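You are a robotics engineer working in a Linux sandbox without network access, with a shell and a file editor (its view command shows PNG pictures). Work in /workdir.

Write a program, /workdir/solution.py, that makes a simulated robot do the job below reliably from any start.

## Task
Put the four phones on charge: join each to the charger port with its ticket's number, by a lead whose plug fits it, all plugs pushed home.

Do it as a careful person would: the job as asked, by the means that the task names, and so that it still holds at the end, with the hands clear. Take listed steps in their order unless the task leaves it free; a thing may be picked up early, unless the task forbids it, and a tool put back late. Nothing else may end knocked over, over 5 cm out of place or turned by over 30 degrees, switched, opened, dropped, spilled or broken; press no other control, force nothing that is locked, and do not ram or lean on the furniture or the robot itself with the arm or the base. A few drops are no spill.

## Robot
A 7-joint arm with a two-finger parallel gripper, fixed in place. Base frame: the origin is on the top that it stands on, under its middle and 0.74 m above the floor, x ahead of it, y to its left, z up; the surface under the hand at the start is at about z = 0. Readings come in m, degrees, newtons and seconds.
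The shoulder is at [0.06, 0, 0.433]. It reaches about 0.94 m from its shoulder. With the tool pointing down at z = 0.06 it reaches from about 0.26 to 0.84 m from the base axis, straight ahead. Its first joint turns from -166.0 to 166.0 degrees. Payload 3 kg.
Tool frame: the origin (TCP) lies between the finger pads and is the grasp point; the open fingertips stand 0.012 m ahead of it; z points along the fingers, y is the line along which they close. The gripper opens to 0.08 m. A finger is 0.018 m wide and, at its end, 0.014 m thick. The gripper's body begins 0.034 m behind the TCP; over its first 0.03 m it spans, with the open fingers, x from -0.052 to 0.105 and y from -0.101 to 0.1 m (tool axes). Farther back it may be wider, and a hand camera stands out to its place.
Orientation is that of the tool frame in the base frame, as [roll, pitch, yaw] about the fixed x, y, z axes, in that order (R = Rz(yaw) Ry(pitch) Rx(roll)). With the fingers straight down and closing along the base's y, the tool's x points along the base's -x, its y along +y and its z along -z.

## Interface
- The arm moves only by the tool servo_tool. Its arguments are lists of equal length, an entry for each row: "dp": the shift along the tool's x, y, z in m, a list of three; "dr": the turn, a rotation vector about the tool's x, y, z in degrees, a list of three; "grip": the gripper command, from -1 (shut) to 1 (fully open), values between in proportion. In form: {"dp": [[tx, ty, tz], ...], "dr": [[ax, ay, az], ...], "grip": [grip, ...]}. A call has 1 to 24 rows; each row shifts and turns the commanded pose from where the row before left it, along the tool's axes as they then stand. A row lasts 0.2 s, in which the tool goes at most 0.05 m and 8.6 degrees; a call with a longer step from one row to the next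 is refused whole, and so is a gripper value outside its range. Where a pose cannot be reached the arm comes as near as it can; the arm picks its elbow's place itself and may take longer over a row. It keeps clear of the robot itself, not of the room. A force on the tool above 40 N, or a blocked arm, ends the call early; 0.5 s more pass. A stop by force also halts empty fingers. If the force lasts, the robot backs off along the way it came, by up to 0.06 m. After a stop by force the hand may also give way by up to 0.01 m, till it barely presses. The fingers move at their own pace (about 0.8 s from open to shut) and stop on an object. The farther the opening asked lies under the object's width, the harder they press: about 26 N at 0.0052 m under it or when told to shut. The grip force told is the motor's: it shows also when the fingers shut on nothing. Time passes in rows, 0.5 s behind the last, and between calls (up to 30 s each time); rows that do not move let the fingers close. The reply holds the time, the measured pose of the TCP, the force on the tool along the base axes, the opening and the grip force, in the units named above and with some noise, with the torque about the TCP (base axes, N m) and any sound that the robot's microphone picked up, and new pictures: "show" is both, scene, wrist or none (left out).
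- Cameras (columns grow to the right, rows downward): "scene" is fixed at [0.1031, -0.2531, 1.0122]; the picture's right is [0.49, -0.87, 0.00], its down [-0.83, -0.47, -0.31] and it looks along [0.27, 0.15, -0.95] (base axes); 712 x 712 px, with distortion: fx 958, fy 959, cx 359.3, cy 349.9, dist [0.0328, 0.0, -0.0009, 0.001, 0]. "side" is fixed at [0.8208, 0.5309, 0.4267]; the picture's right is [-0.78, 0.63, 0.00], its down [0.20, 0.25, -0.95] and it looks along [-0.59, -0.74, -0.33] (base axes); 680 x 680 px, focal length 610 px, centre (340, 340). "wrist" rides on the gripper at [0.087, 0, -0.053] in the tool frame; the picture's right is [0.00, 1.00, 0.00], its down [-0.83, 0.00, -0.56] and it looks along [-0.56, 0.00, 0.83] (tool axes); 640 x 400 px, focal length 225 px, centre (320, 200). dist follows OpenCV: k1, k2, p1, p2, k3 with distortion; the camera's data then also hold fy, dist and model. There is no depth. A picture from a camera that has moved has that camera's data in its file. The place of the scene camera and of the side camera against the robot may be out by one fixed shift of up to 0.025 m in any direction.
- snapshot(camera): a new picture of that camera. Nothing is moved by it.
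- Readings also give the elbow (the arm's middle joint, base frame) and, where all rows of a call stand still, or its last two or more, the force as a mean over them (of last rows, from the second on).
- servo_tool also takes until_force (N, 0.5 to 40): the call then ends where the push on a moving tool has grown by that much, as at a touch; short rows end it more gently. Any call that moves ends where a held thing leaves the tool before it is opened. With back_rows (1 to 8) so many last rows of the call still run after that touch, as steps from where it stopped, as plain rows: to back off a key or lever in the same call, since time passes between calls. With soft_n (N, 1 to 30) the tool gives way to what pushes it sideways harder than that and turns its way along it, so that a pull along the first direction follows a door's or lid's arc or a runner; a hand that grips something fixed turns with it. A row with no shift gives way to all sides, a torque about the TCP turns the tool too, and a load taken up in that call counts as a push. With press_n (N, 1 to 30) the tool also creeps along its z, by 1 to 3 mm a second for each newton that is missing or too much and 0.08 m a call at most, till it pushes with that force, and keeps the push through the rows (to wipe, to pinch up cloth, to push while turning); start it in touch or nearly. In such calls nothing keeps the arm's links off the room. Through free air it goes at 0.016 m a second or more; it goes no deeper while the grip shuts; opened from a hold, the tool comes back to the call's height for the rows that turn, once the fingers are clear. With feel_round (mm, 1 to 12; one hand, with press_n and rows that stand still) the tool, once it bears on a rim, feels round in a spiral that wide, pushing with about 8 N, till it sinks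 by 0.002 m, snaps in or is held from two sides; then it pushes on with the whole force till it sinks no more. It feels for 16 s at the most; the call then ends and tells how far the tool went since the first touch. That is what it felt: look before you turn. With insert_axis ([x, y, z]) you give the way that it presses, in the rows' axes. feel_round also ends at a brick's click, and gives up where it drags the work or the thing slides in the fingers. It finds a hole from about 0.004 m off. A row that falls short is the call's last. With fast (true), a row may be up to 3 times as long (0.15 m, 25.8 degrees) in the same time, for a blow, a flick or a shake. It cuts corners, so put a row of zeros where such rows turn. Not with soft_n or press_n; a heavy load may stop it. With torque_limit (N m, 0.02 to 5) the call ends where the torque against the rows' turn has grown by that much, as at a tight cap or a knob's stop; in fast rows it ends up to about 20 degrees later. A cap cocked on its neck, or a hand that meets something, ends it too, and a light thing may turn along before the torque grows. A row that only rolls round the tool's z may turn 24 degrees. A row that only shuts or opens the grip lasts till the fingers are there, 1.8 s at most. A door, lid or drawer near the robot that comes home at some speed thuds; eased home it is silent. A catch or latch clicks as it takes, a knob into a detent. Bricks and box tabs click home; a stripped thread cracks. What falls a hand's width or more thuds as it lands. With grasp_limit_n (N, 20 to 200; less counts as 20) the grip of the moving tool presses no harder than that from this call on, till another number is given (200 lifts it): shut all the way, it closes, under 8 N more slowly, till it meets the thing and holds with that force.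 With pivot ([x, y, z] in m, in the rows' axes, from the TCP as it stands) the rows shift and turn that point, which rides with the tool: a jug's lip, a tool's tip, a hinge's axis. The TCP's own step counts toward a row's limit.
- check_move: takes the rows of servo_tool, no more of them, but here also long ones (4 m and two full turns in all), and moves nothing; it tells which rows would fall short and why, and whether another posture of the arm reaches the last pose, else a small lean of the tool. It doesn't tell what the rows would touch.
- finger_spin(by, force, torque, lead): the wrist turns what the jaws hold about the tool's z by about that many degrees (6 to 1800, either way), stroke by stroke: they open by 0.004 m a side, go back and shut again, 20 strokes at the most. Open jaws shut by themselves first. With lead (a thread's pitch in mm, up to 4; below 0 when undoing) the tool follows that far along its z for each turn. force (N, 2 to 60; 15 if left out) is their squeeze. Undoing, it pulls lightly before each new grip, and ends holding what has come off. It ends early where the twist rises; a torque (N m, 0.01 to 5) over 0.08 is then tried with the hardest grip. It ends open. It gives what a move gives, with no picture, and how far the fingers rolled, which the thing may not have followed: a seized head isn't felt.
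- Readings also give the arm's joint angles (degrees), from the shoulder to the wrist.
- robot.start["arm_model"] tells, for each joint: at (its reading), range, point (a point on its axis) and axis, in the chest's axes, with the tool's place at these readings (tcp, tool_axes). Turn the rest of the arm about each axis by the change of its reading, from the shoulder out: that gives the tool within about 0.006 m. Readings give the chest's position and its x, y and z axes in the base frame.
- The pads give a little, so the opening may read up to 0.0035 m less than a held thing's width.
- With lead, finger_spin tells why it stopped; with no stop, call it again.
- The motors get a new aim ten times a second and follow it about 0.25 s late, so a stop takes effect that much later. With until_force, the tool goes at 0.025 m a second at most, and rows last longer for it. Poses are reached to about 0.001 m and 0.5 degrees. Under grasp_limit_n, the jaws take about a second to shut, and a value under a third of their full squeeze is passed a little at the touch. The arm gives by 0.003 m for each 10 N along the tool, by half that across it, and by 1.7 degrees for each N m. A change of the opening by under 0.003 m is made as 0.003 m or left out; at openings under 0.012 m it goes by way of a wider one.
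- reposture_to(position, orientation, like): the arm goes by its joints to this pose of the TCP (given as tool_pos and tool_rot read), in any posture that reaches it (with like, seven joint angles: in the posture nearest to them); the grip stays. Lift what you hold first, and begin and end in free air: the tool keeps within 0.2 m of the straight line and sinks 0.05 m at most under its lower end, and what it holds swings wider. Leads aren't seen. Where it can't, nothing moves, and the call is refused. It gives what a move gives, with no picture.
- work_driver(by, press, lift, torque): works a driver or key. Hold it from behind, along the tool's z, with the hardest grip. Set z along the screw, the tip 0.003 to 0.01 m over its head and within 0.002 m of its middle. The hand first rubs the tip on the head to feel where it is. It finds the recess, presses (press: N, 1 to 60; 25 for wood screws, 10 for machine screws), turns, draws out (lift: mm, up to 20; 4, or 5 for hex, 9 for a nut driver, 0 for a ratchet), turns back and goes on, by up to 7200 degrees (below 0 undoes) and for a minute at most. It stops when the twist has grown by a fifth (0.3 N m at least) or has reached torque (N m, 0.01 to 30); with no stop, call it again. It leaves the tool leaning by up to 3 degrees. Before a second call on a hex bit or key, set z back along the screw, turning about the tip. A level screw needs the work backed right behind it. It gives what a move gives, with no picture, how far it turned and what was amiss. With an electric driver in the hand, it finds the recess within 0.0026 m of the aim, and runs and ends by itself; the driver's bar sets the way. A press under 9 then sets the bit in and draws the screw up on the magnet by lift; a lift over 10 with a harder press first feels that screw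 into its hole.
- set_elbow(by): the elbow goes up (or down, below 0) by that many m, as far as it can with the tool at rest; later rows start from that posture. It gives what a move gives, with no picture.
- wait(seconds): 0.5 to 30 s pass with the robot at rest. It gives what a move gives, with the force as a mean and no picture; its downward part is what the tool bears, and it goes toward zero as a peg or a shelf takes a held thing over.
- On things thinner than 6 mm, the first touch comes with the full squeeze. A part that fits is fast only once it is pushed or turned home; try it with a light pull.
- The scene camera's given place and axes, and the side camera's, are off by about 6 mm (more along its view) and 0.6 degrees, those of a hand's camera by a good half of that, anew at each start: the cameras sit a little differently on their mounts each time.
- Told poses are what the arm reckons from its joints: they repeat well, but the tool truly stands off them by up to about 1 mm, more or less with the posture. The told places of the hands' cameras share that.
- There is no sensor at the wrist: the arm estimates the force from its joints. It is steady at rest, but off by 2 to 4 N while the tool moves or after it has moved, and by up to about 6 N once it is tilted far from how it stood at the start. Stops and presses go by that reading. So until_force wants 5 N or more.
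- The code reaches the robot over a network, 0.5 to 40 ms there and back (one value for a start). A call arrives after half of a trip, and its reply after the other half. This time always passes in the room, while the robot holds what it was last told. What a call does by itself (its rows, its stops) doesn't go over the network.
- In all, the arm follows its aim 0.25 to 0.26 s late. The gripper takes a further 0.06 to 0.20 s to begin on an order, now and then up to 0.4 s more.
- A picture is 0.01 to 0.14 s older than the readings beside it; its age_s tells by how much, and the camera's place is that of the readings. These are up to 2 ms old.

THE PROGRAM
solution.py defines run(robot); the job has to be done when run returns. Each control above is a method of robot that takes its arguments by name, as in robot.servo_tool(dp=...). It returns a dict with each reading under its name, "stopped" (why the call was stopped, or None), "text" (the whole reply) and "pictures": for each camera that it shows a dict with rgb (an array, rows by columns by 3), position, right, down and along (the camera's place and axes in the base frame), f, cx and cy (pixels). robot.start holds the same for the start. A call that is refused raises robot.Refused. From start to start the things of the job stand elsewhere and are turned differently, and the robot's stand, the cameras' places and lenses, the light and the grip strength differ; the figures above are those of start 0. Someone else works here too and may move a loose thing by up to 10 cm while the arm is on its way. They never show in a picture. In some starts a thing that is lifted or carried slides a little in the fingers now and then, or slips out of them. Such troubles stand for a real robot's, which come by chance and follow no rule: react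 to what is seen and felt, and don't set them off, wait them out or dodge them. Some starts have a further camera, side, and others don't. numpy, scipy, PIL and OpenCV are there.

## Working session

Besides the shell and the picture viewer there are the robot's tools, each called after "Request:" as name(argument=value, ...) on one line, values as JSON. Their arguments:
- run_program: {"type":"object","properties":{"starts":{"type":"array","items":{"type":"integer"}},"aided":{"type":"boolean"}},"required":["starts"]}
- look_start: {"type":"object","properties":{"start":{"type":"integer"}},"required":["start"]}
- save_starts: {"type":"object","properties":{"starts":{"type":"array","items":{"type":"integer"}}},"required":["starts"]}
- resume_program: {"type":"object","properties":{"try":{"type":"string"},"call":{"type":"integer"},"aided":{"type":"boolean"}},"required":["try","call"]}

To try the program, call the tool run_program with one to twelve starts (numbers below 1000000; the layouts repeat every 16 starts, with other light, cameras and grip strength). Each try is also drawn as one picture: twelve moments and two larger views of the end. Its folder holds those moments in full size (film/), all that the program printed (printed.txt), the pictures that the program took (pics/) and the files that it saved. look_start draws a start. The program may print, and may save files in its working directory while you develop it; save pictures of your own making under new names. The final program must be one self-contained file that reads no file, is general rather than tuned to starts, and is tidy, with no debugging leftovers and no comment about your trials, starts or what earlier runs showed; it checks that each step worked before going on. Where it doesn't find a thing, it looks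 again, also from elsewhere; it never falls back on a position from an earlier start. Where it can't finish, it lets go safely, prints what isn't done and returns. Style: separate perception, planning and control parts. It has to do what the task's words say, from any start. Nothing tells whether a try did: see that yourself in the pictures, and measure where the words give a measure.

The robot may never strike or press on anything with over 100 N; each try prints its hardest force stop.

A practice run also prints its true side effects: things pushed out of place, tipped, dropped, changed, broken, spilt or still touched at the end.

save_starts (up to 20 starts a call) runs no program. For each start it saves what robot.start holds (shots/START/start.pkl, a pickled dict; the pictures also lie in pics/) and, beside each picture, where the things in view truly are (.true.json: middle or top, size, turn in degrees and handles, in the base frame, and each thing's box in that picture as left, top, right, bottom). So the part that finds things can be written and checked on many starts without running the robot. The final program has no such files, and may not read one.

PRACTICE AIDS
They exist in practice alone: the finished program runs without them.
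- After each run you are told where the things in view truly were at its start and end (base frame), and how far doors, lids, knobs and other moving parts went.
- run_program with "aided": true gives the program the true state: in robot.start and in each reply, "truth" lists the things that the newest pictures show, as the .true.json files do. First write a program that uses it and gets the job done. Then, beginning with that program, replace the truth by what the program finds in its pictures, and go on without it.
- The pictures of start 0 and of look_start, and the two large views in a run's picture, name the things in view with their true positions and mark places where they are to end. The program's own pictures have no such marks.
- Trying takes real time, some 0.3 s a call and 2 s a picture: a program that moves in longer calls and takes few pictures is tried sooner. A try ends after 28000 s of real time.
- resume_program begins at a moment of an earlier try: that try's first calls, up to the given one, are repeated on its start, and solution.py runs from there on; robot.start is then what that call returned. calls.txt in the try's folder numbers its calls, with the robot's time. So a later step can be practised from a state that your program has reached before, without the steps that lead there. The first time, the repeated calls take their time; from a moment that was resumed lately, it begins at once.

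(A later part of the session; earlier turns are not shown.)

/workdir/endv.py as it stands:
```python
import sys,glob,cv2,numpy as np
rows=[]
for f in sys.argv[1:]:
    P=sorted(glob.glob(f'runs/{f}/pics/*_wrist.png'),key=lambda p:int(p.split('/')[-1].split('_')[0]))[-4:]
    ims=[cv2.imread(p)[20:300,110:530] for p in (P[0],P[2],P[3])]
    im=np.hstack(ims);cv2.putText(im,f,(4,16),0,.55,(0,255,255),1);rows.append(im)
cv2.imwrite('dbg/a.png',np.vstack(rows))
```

View /workdir/dbg/a.png

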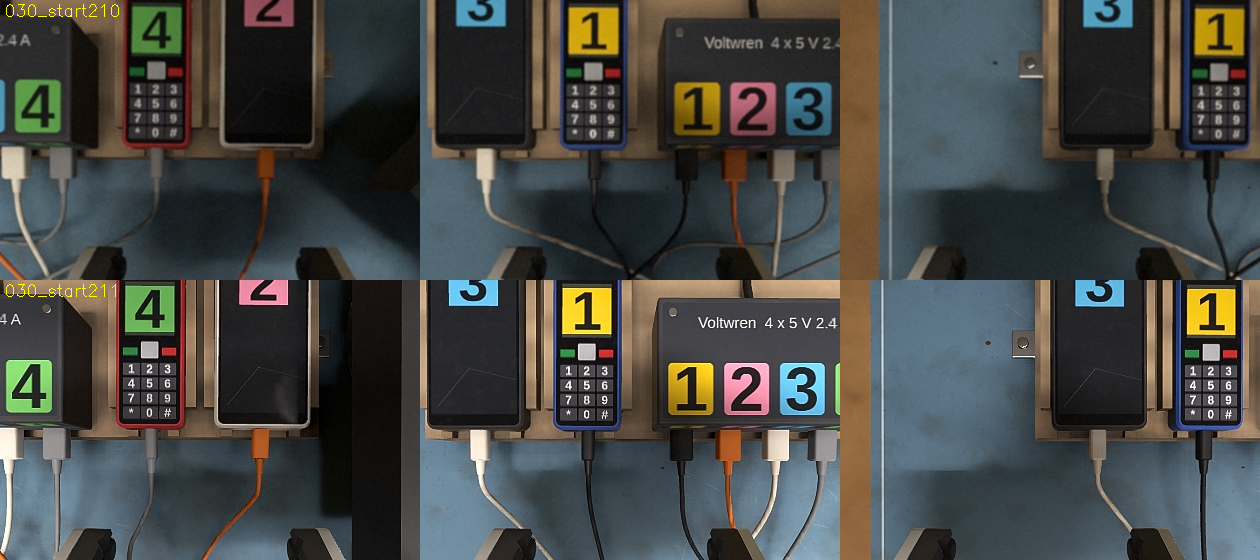

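Request:
run_program(starts=[212,213,214,215,224,225,226,227,233,234,244,246])

```text
start 212: the program ran to its end; ended at 377 s after 325 calls; force stops 1, the hardest at 40 N; side effects: none; picture: runs/031_start212/film.png
truly, at the start (base frame, m): black charging lead middle [0.697, 0.353, 0.002]; black wide plug middle [0.662, 0.235, 0.004], turned 176.0 degrees; black round plug middle [0.717, 0.229, 0.004], turned 176.0 degrees; white charging lead middle [0.508, 0.368, 0.002]; white wide plug middle [0.481, 0.248, 0.004], turned -179.0 degrees; white flat plug middle [0.537, 0.25, 0.004], turned -179.0 degrees; grey charging lead middle [0.324, 0.321, 0.002]; grey wide plug middle [0.371, 0.207, 0.004], turned -171.0 degrees; grey round plug middle [0.316, 0.196, 0.004], turned -171.0 degrees; orange charging lead middle [0.194, 0.396, 0.002]; orange wide plug middle [0.256, 0.29, 0.004], turned -163.0 degrees; orange flat plug middle [0.202, 0.274, 0.004], turned -163.0 degrees; blue customer phone middle [0.558, 0.079, 0.035], turned 180.0 degrees; red customer phone middle [0.322, 0.079, 0.035], turned 180.0 degrees; black customer phone middle [0.637, 0.066, 0.035], turned 180.0 degrees; white customer phone middle [0.243, 0.066, 0.035], turned 180.0 degrees
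truly, at the end (base frame, m): black charging lead middle [0.513, 0.263, 0.018]; black wide plug middle [0.491, 0.146, 0.039], turned -180.0 degrees; black round plug middle [0.558, 0.144, 0.035], turned -180.0 degrees; white charging lead middle [0.528, 0.254, 0.017]; white wide plug middle [0.423, 0.147, 0.039], turned 180.0 degrees; white flat plug middle [0.637, 0.147, 0.035], turned -180.0 degrees; grey charging lead middle [0.368, 0.263, 0.017]; grey wide plug middle [0.389, 0.146, 0.039], turned 180.0 degrees; grey round plug middle [0.322, 0.144, 0.035], turned 180.0 degrees; orange charging lead middle [0.348, 0.255, 0.019]; orange wide plug middle [0.457, 0.147, 0.039], turned -180.0 degrees; orange flat plug middle [0.244, 0.147, 0.035], turned 180.0 degrees; black customer phone middle [0.637, 0.066, 0.035], turned -180.0 degrees; blue customer phone middle [0.558, 0.079, 0.035], turned 180.0 degrees; red customer phone middle [0.322, 0.079, 0.035], turned 180.0 degrees
All four phones are joined to their ports.

start 213: the program ran to its end; ended at 483 s after 425 calls; force stops 0; side effects: none; picture: runs/031_start213/film.png
truly, at the start (base frame, m): black charging lead middle [0.558, 0.118, 0.003]; black wide plug middle [0.584, -0.002, 0.004], turned -155.0 degrees; black round plug middle [0.635, 0.02, 0.004], turned -154.0 degrees; white charging lead middle [0.526, 0.15, 0.003]; white wide plug middle [0.438, 0.068, 0.004], turned 152.0 degrees; white flat plug middle [0.488, 0.031, 0.004], turned 146.0 degrees; grey charging lead middle [0.287, 0.101, 0.002]; grey wide plug middle [0.313, -0.018, 0.004], turned 178.0 degrees; grey round plug middle [0.257, -0.022, 0.004], turned 179.0 degrees; orange charging lead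 middle [0.275, 0.161, 0.003]; orange wide plug middle [0.3, 0.042, 0.004], turned -175.0 degrees; orange flat plug middle [0.245, 0.042, 0.004], turned 178.0 degrees
truly, at the end (base frame, m): black charging lead middle [0.529, 0.055, 0.016]; black wide plug middle [0.491, -0.053, 0.04], turned 180.0 degrees; black round plug middle [0.559, -0.056, 0.035], turned 180.0 degrees; white charging lead middle [0.505, 0.038, 0.019]; white wide plug middle [0.423, -0.053, 0.039], turned -180.0 degrees; white flat plug middle [0.638, -0.053, 0.035], turned -180.0 degrees; grey charging lead middle [0.357, 0.063, 0.016]; grey wide plug middle [0.389, -0.053, 0.039], turned 180.0 degrees; grey round plug middle [0.322, -0.056, 0.035], turned -180.0 degrees; orange charging lead middle [0.35, 0.055, 0.02]; orange wide plug middle [0.457, -0.053, 0.039], turned -180.0 degrees; orange flat plug middle [0.243, -0.053, 0.035], turned 180.0 degrees; black customer phone middle [0.637, -0.134, 0.035], turned 180.0 degrees; blue customer phone middle [0.558, -0.121, 0.035], turned 180.0 degrees; red customer phone middle [0.322, -0.121, 0.035], turned -180.0 degrees
All four phones are joined to their ports.

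start 214: the program ran to its end; ended at 451 s after 358 calls; force stops 0; side effects: none; picture: runs/031_start214/film.png
truly, at the start (base frame, m): black charging lead middle [0.52, 0.319, 0.004]; black wide plug middle [0.545, 0.19, 0.005], turned -153.0 degrees; black round plug middle [0.597, 0.229, 0.004], turned -161.0 degrees; white charging lead middle [0.495, 0.286, 0.003]; white wide plug middle [0.402, 0.205, 0.004], turned 146.0 degrees; white flat plug middle [0.448, 0.174, 0.004], turned 145.0 degrees; grey charging lead middle [0.318, 0.304, 0.002]; grey wide plug middle [0.344, 0.184, 0.004], turned 179.0 degrees; grey round plug middle [0.288, 0.183, 0.004], turned 179.0 degrees; orange charging lead middle [0.153, 0.356, 0.002]; orange wide plug middle [0.213, 0.248, 0.004], turned -164.0 degrees; orange flat plug middle [0.159, 0.234, 0.004], turned -164.0 degrees; red customer phone middle [0.272, 0.029, 0.035], turned 180.0 degrees; blue customer phone middle [0.508, 0.029, 0.035], turned 180.0 degrees
truly, at the end (base frame, m): black charging lead middle [0.458, 0.212, 0.017]; black wide plug middle [0.441, 0.097, 0.039], turned -180.0 degrees; black round plug middle [0.508, 0.094, 0.035], turned 180.0 degrees; white charging lead middle [0.479, 0.204, 0.018]; white wide plug middle [0.373, 0.097, 0.039], turned 180.0 degrees; white flat plug middle [0.587, 0.097, 0.035], turned -180.0 degrees; grey charging lead middle [0.324, 0.212, 0.017]; grey wide plug middle [0.339, 0.097, 0.039], turned 180.0 degrees; grey round plug middle [0.272, 0.094, 0.035], turned 180.0 degrees; orange charging lead middle [0.29, 0.203, 0.018]; orange wide plug middle [0.407, 0.097, 0.039], turned -180.0 degrees; orange flat plug middle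 [0.194, 0.097, 0.035], turned 180.0 degrees; black customer phone middle [0.587, 0.016, 0.035], turned -180.0 degrees; blue customer phone middle [0.508, 0.029, 0.035], turned 180.0 degrees; red customer phone middle [0.272, 0.029, 0.035], turned -180.0 degrees
All four phones are joined to their ports.

start 215: the program ran to its end; ended at 371 s after 313 calls; force stops 1, the hardest at 40 N; side effects: none; picture: runs/031_start215/film.png
truly, at the start (base frame, m): black charging lead middle [0.71, 0.314, 0.002]; black wide plug middle [0.677, 0.196, 0.004], turned 178.0 degrees; black round plug middle [0.733, 0.191, 0.004], turned 178.0 degrees; white charging lead middle [0.516, 0.332, 0.002]; white wide plug middle [0.444, 0.233, 0.004], turned 157.0 degrees; white flat plug middle [0.495, 0.212, 0.004], turned 157.0 degrees; grey charging lead middle [0.35, 0.38, 0.002]; grey wide plug middle [0.393, 0.264, 0.004], turned -173.0 degrees; grey round plug middle [0.337, 0.255, 0.004], turned -173.0 degrees; orange charging lead middle [0.262, 0.424, 0.002]; orange wide plug middle [0.274, 0.302, 0.004], turned 173.0 degrees; orange flat plug middle [0.219, 0.31, 0.004], turned 173.0 degrees; blue customer phone middle [0.558, 0.079, 0.035], turned 180.0 degrees; black customer phone middle [0.637, 0.066, 0.035], turned 180.0 degrees; red customer phone middle [0.322, 0.079, 0.035], turned 180.0 degrees; white customer phone middle [0.243, 0.066, 0.035], turned 180.0 degrees
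truly, at the end (base frame, m): black charging lead middle [0.513, 0.263, 0.018]; black wide plug middle [0.491, 0.147, 0.039], turned -180.0 degrees; black round plug middle [0.558, 0.144, 0.035], turned -180.0 degrees; white charging lead middle [0.528, 0.254, 0.017]; white wide plug middle [0.423, 0.147, 0.039], turned 180.0 degrees; white flat plug middle [0.637, 0.147, 0.035], turned -180.0 degrees; grey charging lead middle [0.362, 0.263, 0.017]; grey wide plug middle [0.389, 0.147, 0.039], turned 180.0 degrees; grey round plug middle [0.322, 0.144, 0.035], turned 180.0 degrees; orange charging lead middle [0.347, 0.255, 0.019]; orange wide plug middle [0.457, 0.147, 0.039], turned -180.0 degrees; orange flat plug middle [0.244, 0.147, 0.035], turned 180.0 degrees; black customer phone middle [0.637, 0.066, 0.035], turned -180.0 degrees; blue customer phone middle [0.558, 0.079, 0.035], turned -180.0 degrees; red customer phone middle [0.322, 0.079, 0.035], turned 180.0 degrees
All four phones are joined to their ports.

start 224: the program ran to its end; ended at 398 s after 331 calls; force stops 0; side effects: none; picture: runs/031_start224/film.png
truly, at the start (base frame, m): black charging lead middle [0.655, -0.286, 0.002]; black wide plug middle [0.534, -0.306, 0.004], turned 112.0 degrees; black round plug middle [0.553, -0.359, 0.004], turned 112.0 degrees; white charging lead middle [0.533, -0.089, 0.003]; white wide plug middle [0.467, -0.193, 0.004], turned 159.0 degrees; white flat plug middle [0.52, -0.21, 0.004], turned 159.0 degrees; grey charging lead middle [0.528, -0.054, 0.003]; grey wide plug middle [0.434, -0.148, 0.005], turned 122.0 degrees; grey round plug middle [0.416, -0.084, 0.004], turned 130.0 degrees; orange charging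 lead middle [0.289, 0.096, 0.002]; orange wide plug middle [0.265, -0.024, 0.004], turned 155.0 degrees; orange flat plug middle [0.214, 0.001, 0.004], turned 155.0 degrees
truly, at the end (base frame, m): black charging lead middle [0.479, -0.177, 0.018]; black wide plug middle [0.38, -0.244, 0.039], turned 135.0 degrees; black round plug middle [0.426, -0.293, 0.035], turned 135.0 degrees; white charging lead middle [0.466, -0.184, 0.017]; white wide plug middle [0.332, -0.195, 0.039], turned 135.0 degrees; white flat plug middle [0.484, -0.346, 0.035], turned 135.0 degrees; grey charging lead middle [0.379, -0.082, 0.017]; grey wide plug middle [0.308, -0.171, 0.039], turned 135.0 degrees; grey round plug middle [0.259, -0.126, 0.035], turned 135.0 degrees; orange charging lead middle [0.358, -0.068, 0.019]; orange wide plug middle [0.356, -0.219, 0.039], turned 135.0 degrees; orange flat plug middle [0.206, -0.068, 0.035], turned 134.0 degrees; black customer phone middle [0.426, -0.404, 0.035], turned 135.0 degrees; blue customer phone middle [0.38, -0.339, 0.035], turned 135.0 degrees; red customer phone middle [0.213, -0.172, 0.035], turned 135.0 degrees
All four phones are joined to their ports.

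start 225: the program ran to its end; ended at 594 s after 428 calls; force stops 0; side effects: none; picture: runs/031_start225/film.png
truly, at the start (base frame, m): black charging lead middle [0.578, 0.412, 0.002]; black wide plug middle [0.573, 0.289, 0.004], turned -169.0 degrees; black round plug middle [0.629, 0.298, 0.004], turned -169.0 degrees; white charging lead middle [0.415, 0.368, 0.004]; white wide plug middle [0.444, 0.245, 0.005], turned -158.0 degrees; white flat plug middle [0.488, 0.275, 0.004], turned -155.0 degrees; grey charging lead middle [0.418, 0.305, 0.002]; grey wide plug middle [0.392, 0.186, 0.004], turned 154.0 degrees; grey round plug middle [0.339, 0.206, 0.004], turned 157.0 degrees; orange charging lead middle [0.229, 0.306, 0.002]; orange wide plug middle [0.222, 0.183, 0.004], turned 164.0 degrees; orange flat plug middle [0.168, 0.2, 0.004], turned 164.0 degrees; blue customer phone middle [0.558, 0.079, 0.035], turned 180.0 degrees; black customer phone middle [0.637, 0.066, 0.035], turned 180.0 degrees; red customer phone middle [0.322, 0.079, 0.035], turned 180.0 degrees; white customer phone middle [0.243, 0.066, 0.035], turned 180.0 degrees
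truly, at the end (base frame, m): black charging lead middle [0.508, 0.262, 0.017]; black wide plug middle [0.491, 0.147, 0.039], turned -180.0 degrees; black round plug middle [0.558, 0.144, 0.035], turned -180.0 degrees; white charging lead middle [0.528, 0.254, 0.017]; white wide plug middle [0.423, 0.147, 0.039], turned 180.0 degrees; white flat plug middle [0.636, 0.147, 0.035], turned -180.0 degrees; grey charging lead middle [0.374, 0.261, 0.017]; grey wide plug middle [0.389, 0.147, 0.039], turned 180.0 degrees; grey round plug middle [0.322, 0.144, 0.035], turned 180.0 degrees; orange charging lead middle [0.349, 0.254, 0.018]; orange wide plug middle [0.457, 0.147, 0.039], turned -180.0 degrees; orange flat plug middle [0.242, 0.148, 0.035], turned -180.0 degrees; black customer phone middle [0.637, 0.066, 0.035], turned -180.0 degrees; blue customer phone middle [0.558, 0.079, 0.035], turned -180.0 degrees; red customer phone middle [0.322, 0.079, 0.035], turned -180.0 degrees
All four phones are joined to their ports.

start 226: the program ran to its end; ended at 397 s after 339 calls; force stops 0; side effects: none; picture: runs/031_start226/film.png
truly, at the start (base frame, m): black charging lead middle [0.661, -0.332, 0.002]; black wide plug middle [0.538, -0.338, 0.004], turned 106.0 degrees; black round plug middle [0.551, -0.392, 0.004], turned 106.0 degrees; white charging lead middle [0.547, -0.267, 0.002]; white wide plug middle [0.434, -0.314, 0.004], turned 126.0 degrees; white flat plug middle [0.468, -0.358, 0.004], turned 126.0 degrees; grey charging lead middle [0.479, -0.164, 0.002]; grey wide plug middle [0.376, -0.232, 0.004], turned 110.0 degrees; grey round plug middle [0.354, -0.18, 0.004], turned 110.0 degrees; orange charging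 lead middle [0.398, -0.01, 0.002]; orange wide plug middle [0.294, -0.075, 0.004], turned 109.0 degrees; orange flat plug middle [0.277, -0.021, 0.004], turned 109.0 degrees
truly, at the end (base frame, m): black charging lead middle [0.443, -0.284, 0.017]; black wide plug middle [0.345, -0.35, 0.039], turned 135.0 degrees; black round plug middle [0.39, -0.399, 0.035], turned 135.0 degrees; white charging lead middle [0.447, -0.299, 0.018]; white wide plug middle [0.297, -0.302, 0.039], turned 135.0 degrees; white flat plug middle [0.449, -0.452, 0.035], turned 135.0 degrees; grey charging lead middle [0.345, -0.188, 0.017]; grey wide plug middle [0.273, -0.277, 0.039], turned 135.0 degrees; grey round plug middle [0.223, -0.232, 0.035], turned 135.0 degrees; orange charging lead middle [0.316, -0.169, 0.019]; orange wide plug middle [0.321, -0.326, 0.039], turned 135.0 degrees; orange flat plug middle [0.17, -0.174, 0.035], turned 135.0 degrees; red customer phone middle [0.177, -0.278, 0.035], turned 135.0 degrees; white customer phone middle [0.112, -0.232, 0.035], turned 135.0 degrees; blue customer phone middle [0.344, -0.445, 0.035], turned 135.0 degrees; black customer phone middle [0.391, -0.51, 0.035], turned 135.0 degrees
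All four phones are joined to their ports.

start 227: the program ran to its end; ended at 674 s after 517 calls; force stops 1, the hardest at 40 N; side effects: none; picture: runs/031_start227/film.png
truly, at the start (base frame, m): black charging lead middle [0.617, 0.203, 0.002]; black wide plug middle [0.661, 0.088, 0.004], turned -146.0 degrees; black round plug middle [0.709, 0.117, 0.004], turned -146.0 degrees; white charging lead middle [0.429, 0.323, 0.002]; white wide plug middle [0.406, 0.202, 0.004], turned -177.0 degrees; white flat plug middle [0.462, 0.206, 0.004], turned -177.0 degrees; grey charging lead middle [0.327, 0.284, 0.003]; grey wide plug middle [0.304, 0.163, 0.004], turned 156.0 degrees; grey round plug middle [0.252, 0.184, 0.004], turned 156.0 degrees; orange charging lead middle [0.32, 0.349, 0.002]; orange wide plug middle [0.302, 0.227, 0.004], turned 158.0 degrees; orange flat plug middle [0.25, 0.249, 0.004], turned 158.0 degrees; blue customer phone middle [0.508, 0.029, 0.035], turned 180.0 degrees; black customer phone middle [0.587, 0.016, 0.035], turned 180.0 degrees; red customer phone middle [0.272, 0.029, 0.035], turned 180.0 degrees
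truly, at the end (base frame, m): black charging lead middle [0.465, 0.212, 0.019]; black wide plug middle [0.441, 0.096, 0.039], turned -180.0 degrees; black round plug middle [0.508, 0.094, 0.035], turned -180.0 degrees; white charging lead middle [0.471, 0.202, 0.017]; white wide plug middle [0.373, 0.097, 0.039], turned 179.0 degrees; white flat plug middle [0.587, 0.097, 0.035], turned -180.0 degrees; grey charging lead middle [0.316, 0.207, 0.019]; grey wide plug middle [0.339, 0.097, 0.039], turned 180.0 degrees; grey round plug middle [0.273, 0.094, 0.035], turned 180.0 degrees; orange charging lead middle [0.306, 0.204, 0.016]; orange wide plug middle [0.407, 0.097, 0.039], turned -180.0 degrees; orange flat plug middle [0.194, 0.098, 0.034], turned 180.0 degrees; black customer phone middle [0.587, 0.016, 0.035], turned -180.0 degrees; blue customer phone middle [0.508, 0.029, 0.035], turned 180.0 degrees; red customer phone middle [0.273, 0.029, 0.035], turned 180.0 degrees
All four phones are joined to their ports.

start 233: the program ran to its end; ended at 676 s after 552 calls; force stops 2, the hardest at 40 N; side effects: none; picture: runs/031_start233/film.png
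truly, at the start (base frame, m): black charging lead middle [0.668, 0.078, 0.002]; black wide plug middle [0.704, -0.04, 0.004], turned -150.0 degrees; black round plug middle [0.753, -0.014, 0.004], turned -150.0 degrees; white charging lead middle [0.471, 0.14, 0.002]; white wide plug middle [0.461, 0.018, 0.004], turned -173.0 degrees; white flat plug middle [0.516, 0.027, 0.004], turned -171.0 degrees; grey charging lead middle [0.446, 0.144, 0.002]; grey wide plug middle [0.416, 0.025, 0.004], turned 154.0 degrees; grey round plug middle [0.365, 0.048, 0.004], turned 153.0 degrees; orange charging lead middle [0.204, 0.097, 0.002]; orange wide plug middle [0.231, -0.023, 0.004], turned 179.0 degrees; orange flat plug middle [0.175, -0.021, 0.004], turned 179.0 degrees
truly, at the end (base frame, m): black charging lead middle [0.516, 0.063, 0.015]; black wide plug middle [0.491, -0.053, 0.039], turned -180.0 degrees; black round plug middle [0.558, -0.056, 0.035], turned -180.0 degrees; white charging lead middle [0.525, 0.054, 0.018]; white wide plug middle [0.423, -0.053, 0.039], turned 180.0 degrees; white flat plug middle [0.637, -0.053, 0.035], turned -180.0 degrees; grey charging lead middle [0.361, 0.064, 0.016]; grey wide plug middle [0.389, -0.053, 0.039], turned -180.0 degrees; grey round plug middle [0.323, -0.056, 0.035], turned 179.0 degrees; orange charging lead middle [0.351, 0.055, 0.019]; orange wide plug middle [0.457, -0.053, 0.039], turned -180.0 degrees; orange flat plug middle [0.243, -0.053, 0.035], turned -180.0 degrees; black customer phone middle [0.637, -0.134, 0.035], turned -180.0 degrees; blue customer phone middle [0.558, -0.121, 0.035], turned -180.0 degrees; red customer phone middle [0.322, -0.121, 0.035], turned 179.0 degrees
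All four phones are joined to their ports.

start 234: the program ran to its end; ended at 631 s after 510 calls; force stops 1, the hardest at 40 N; side effects: none; picture: runs/031_start234/film.png
truly, at the start (base frame, m): black charging lead middle [0.578, -0.152, 0.002]; black wide plug middle [0.529, -0.265, 0.005], turned 170.0 degrees; black round plug middle [0.584, -0.278, 0.004], turned 170.0 degrees; white charging lead middle [0.531, -0.183, 0.003]; white wide plug middle [0.432, -0.242, 0.004], turned 144.0 degrees; white flat plug middle [0.464, -0.292, 0.004], turned 135.0 degrees; grey charging lead middle [0.363, -0.079, 0.003]; grey wide plug middle [0.256, -0.137, 0.004], turned 105.0 degrees; grey round plug middle [0.239, -0.084, 0.004], turned 105.0 degrees; orange charging lead middle [0.451, 0.051, -0.002]; orange wide plug middle [0.375, -0.045, 0.004], turned 129.0 degrees; orange flat plug middle [0.341, 0.0, 0.004], turned 129.0 degrees; blue customer phone middle [0.345, -0.374, 0.035], turned 135.0 degrees; red customer phone middle [0.178, -0.207, 0.035], turned 135.0 degrees; black customer phone middle [0.391, -0.439, 0.035], turned 135.0 degrees; white customer phone middle [0.112, -0.16, 0.035], turned 135.0 degrees
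truly, at the end (base frame, m): black charging lead middle [0.452, -0.22, 0.016]; black wide plug middle [0.345, -0.279, 0.039], turned 135.0 degrees; black round plug middle [0.391, -0.328, 0.035], turned 135.0 degrees; white charging lead middle [0.447, -0.229, 0.017]; white wide plug middle [0.297, -0.231, 0.039], turned 135.0 degrees; white flat plug middle [0.449, -0.382, 0.035], turned 135.0 degrees; grey charging lead middle [0.344, -0.116, 0.016]; grey wide plug middle [0.273, -0.207, 0.039], turned 135.0 degrees; grey round plug middle [0.224, -0.161, 0.035], turned 135.0 degrees; orange charging lead middle [0.315, -0.097, 0.019]; orange wide plug middle [0.321, -0.255, 0.039], turned 135.0 degrees; orange flat plug middle [0.17, -0.103, 0.035], turned 135.0 degrees; black customer phone middle [0.391, -0.439, 0.035], turned 135.0 degrees; blue customer phone middle [0.345, -0.374, 0.035], turned 135.0 degrees; red customer phone middle [0.178, -0.207, 0.035], turned 135.0 degrees
All four phones are joined to their ports.

start 244: the program ran to its end; ended at 362 s after 311 calls; force stops 0; side effects: none; picture: runs/031_start244/film.png
truly, at the start (base frame, m): black charging lead middle [0.697, 0.353, 0.002]; black wide plug middle [0.662, 0.235, 0.004], turned 176.0 degrees; black round plug middle [0.717, 0.229, 0.004], turned 176.0 degrees; white charging lead middle [0.508, 0.368, 0.002]; white wide plug middle [0.481, 0.248, 0.004], turned -179.0 degrees; white flat plug middle [0.537, 0.25, 0.004], turned -179.0 degrees; grey charging lead middle [0.324, 0.321, 0.002]; grey wide plug middle [0.371, 0.207, 0.004], turned -171.0 degrees; grey round plug middle [0.316, 0.196, 0.004], turned -171.0 degrees; orange charging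 lead middle [0.194, 0.396, 0.002]; orange wide plug middle [0.256, 0.29, 0.004], turned -163.0 degrees; orange flat plug middle [0.202, 0.274, 0.004], turned -163.0 degrees; blue customer phone middle [0.558, 0.079, 0.035], turned 180.0 degrees; red customer phone middle [0.322, 0.079, 0.035], turned 180.0 degrees; black customer phone middle [0.637, 0.066, 0.035], turned 180.0 degrees; white customer phone middle [0.243, 0.066, 0.035], turned 180.0 degrees
truly, at the end (base frame, m): black charging lead middle [0.512, 0.263, 0.018]; black wide plug middle [0.491, 0.146, 0.039], turned 180.0 degrees; black round plug middle [0.558, 0.144, 0.035], turned -180.0 degrees; white charging lead middle [0.528, 0.254, 0.017]; white wide plug middle [0.423, 0.147, 0.039], turned 180.0 degrees; white flat plug middle [0.637, 0.147, 0.035], turned -180.0 degrees; grey charging lead middle [0.364, 0.263, 0.017]; grey wide plug middle [0.389, 0.147, 0.039], turned 180.0 degrees; grey round plug middle [0.322, 0.144, 0.035], turned -180.0 degrees; orange charging lead middle [0.347, 0.255, 0.02]; orange wide plug middle [0.457, 0.147, 0.039], turned -180.0 degrees; orange flat plug middle [0.243, 0.147, 0.035], turned 180.0 degrees; black customer phone middle [0.637, 0.066, 0.035], turned -180.0 degrees; blue customer phone middle [0.558, 0.079, 0.035], turned -180.0 degrees; red customer phone middle [0.322, 0.079, 0.035], turned 180.0 degrees
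All four phones are joined to their ports.

start 246: the program ran to its end; ended at 422 s after 346 calls; force stops 0; side effects: none; picture: runs/031_start246/film.png
truly, at the start (base frame, m): black charging lead middle [0.52, 0.319, 0.004]; black wide plug middle [0.545, 0.19, 0.005], turned -153.0 degrees; black round plug middle [0.597, 0.229, 0.004], turned -161.0 degrees; white charging lead middle [0.495, 0.286, 0.003]; white wide plug middle [0.402, 0.205, 0.004], turned 146.0 degrees; white flat plug middle [0.448, 0.174, 0.004], turned 145.0 degrees; grey charging lead middle [0.318, 0.304, 0.002]; grey wide plug middle [0.344, 0.184, 0.004], turned 179.0 degrees; grey round plug middle [0.288, 0.183, 0.004], turned 179.0 degrees; orange charging lead middle [0.153, 0.356, 0.002]; orange wide plug middle [0.213, 0.248, 0.004], turned -164.0 degrees; orange flat plug middle [0.159, 0.234, 0.004], turned -164.0 degrees; red customer phone middle [0.272, 0.029, 0.035], turned 180.0 degrees; white customer phone middle [0.193, 0.016, 0.035], turned -180.0 degrees; blue customer phone middle [0.508, 0.029, 0.035], turned 180.0 degrees
truly, at the end (base frame, m): black charging lead middle [0.459, 0.212, 0.016]; black wide plug middle [0.441, 0.097, 0.038], turned -180.0 degrees; black round plug middle [0.508, 0.094, 0.035], turned 180.0 degrees; white charging lead middle [0.479, 0.204, 0.018]; white wide plug middle [0.373, 0.097, 0.039], turned 180.0 degrees; white flat plug middle [0.587, 0.097, 0.035], turned -180.0 degrees; grey charging lead middle [0.325, 0.211, 0.017]; grey wide plug middle [0.339, 0.097, 0.039], turned 180.0 degrees; grey round plug middle [0.273, 0.094, 0.035], turned 180.0 degrees; orange charging lead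 middle [0.29, 0.203, 0.018]; orange wide plug middle [0.407, 0.097, 0.039], turned -180.0 degrees; orange flat plug middle [0.192, 0.098, 0.035], turned -180.0 degrees; black customer phone middle [0.587, 0.016, 0.035], turned -180.0 degrees; blue customer phone middle [0.508, 0.029, 0.035], turned 180.0 degrees; red customer phone middle [0.272, 0.029, 0.035], turned 180.0 degrees
All four phones are joined to their ports.
```

```bash
cd /workdir && for d in runs/030_* runs/031_*; do cmp -s solution.py $d/solution.py || echo "differs: $d"; done; echo compared; grep -n "open(\|pickle\|truth\|import " solution.py; python3 lint.py; python3 endv.py 031_start227 031_start233 031_start234
```

```text
compared
6:import itertools
7:from dataclasses import dataclass, field
8:from functools import cached_property
10:import cv2
11:import numpy as np
12:from scipy import ndimage
13:from scipy.optimize import least_squares, linear_sum_assignment
14:from scipy.spatial.transform import Rotation
15:from scipy.special import expit
1854 lines
```

View /workdir/dbg/a.png

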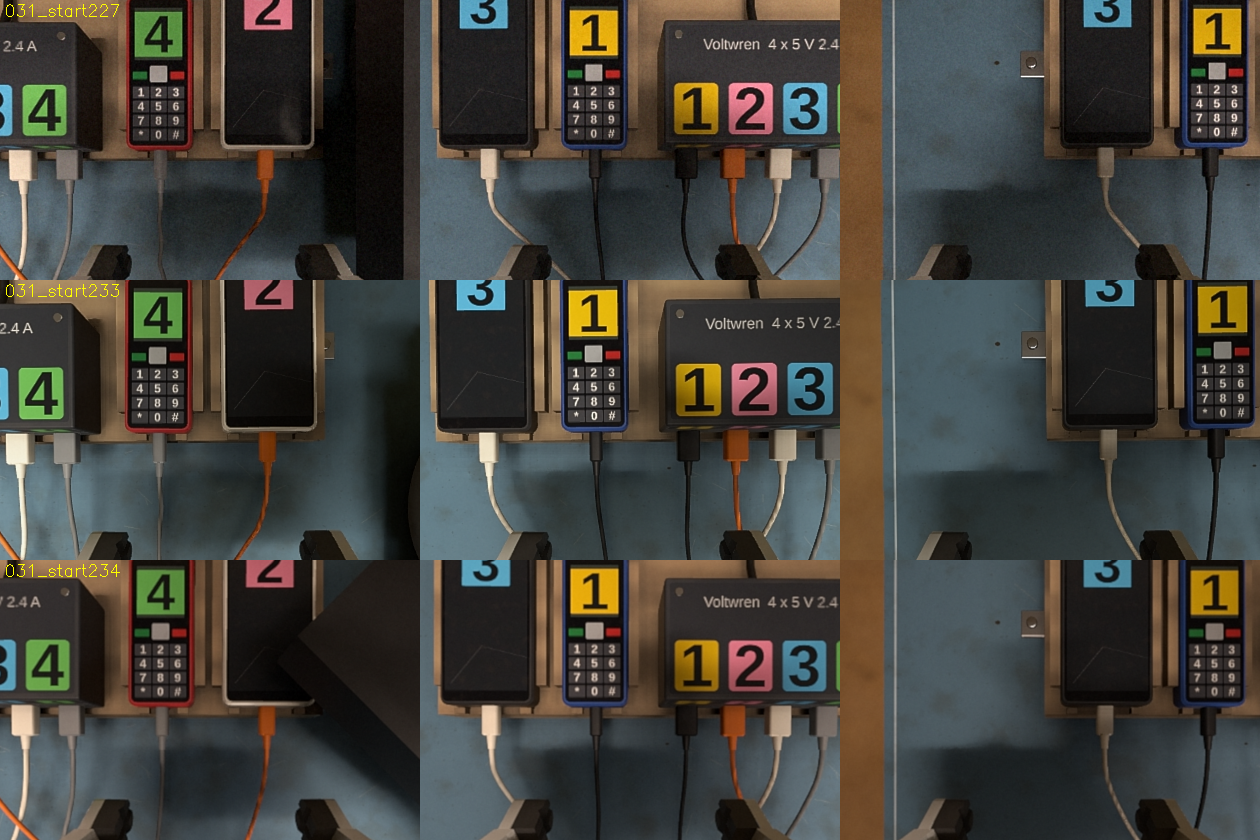

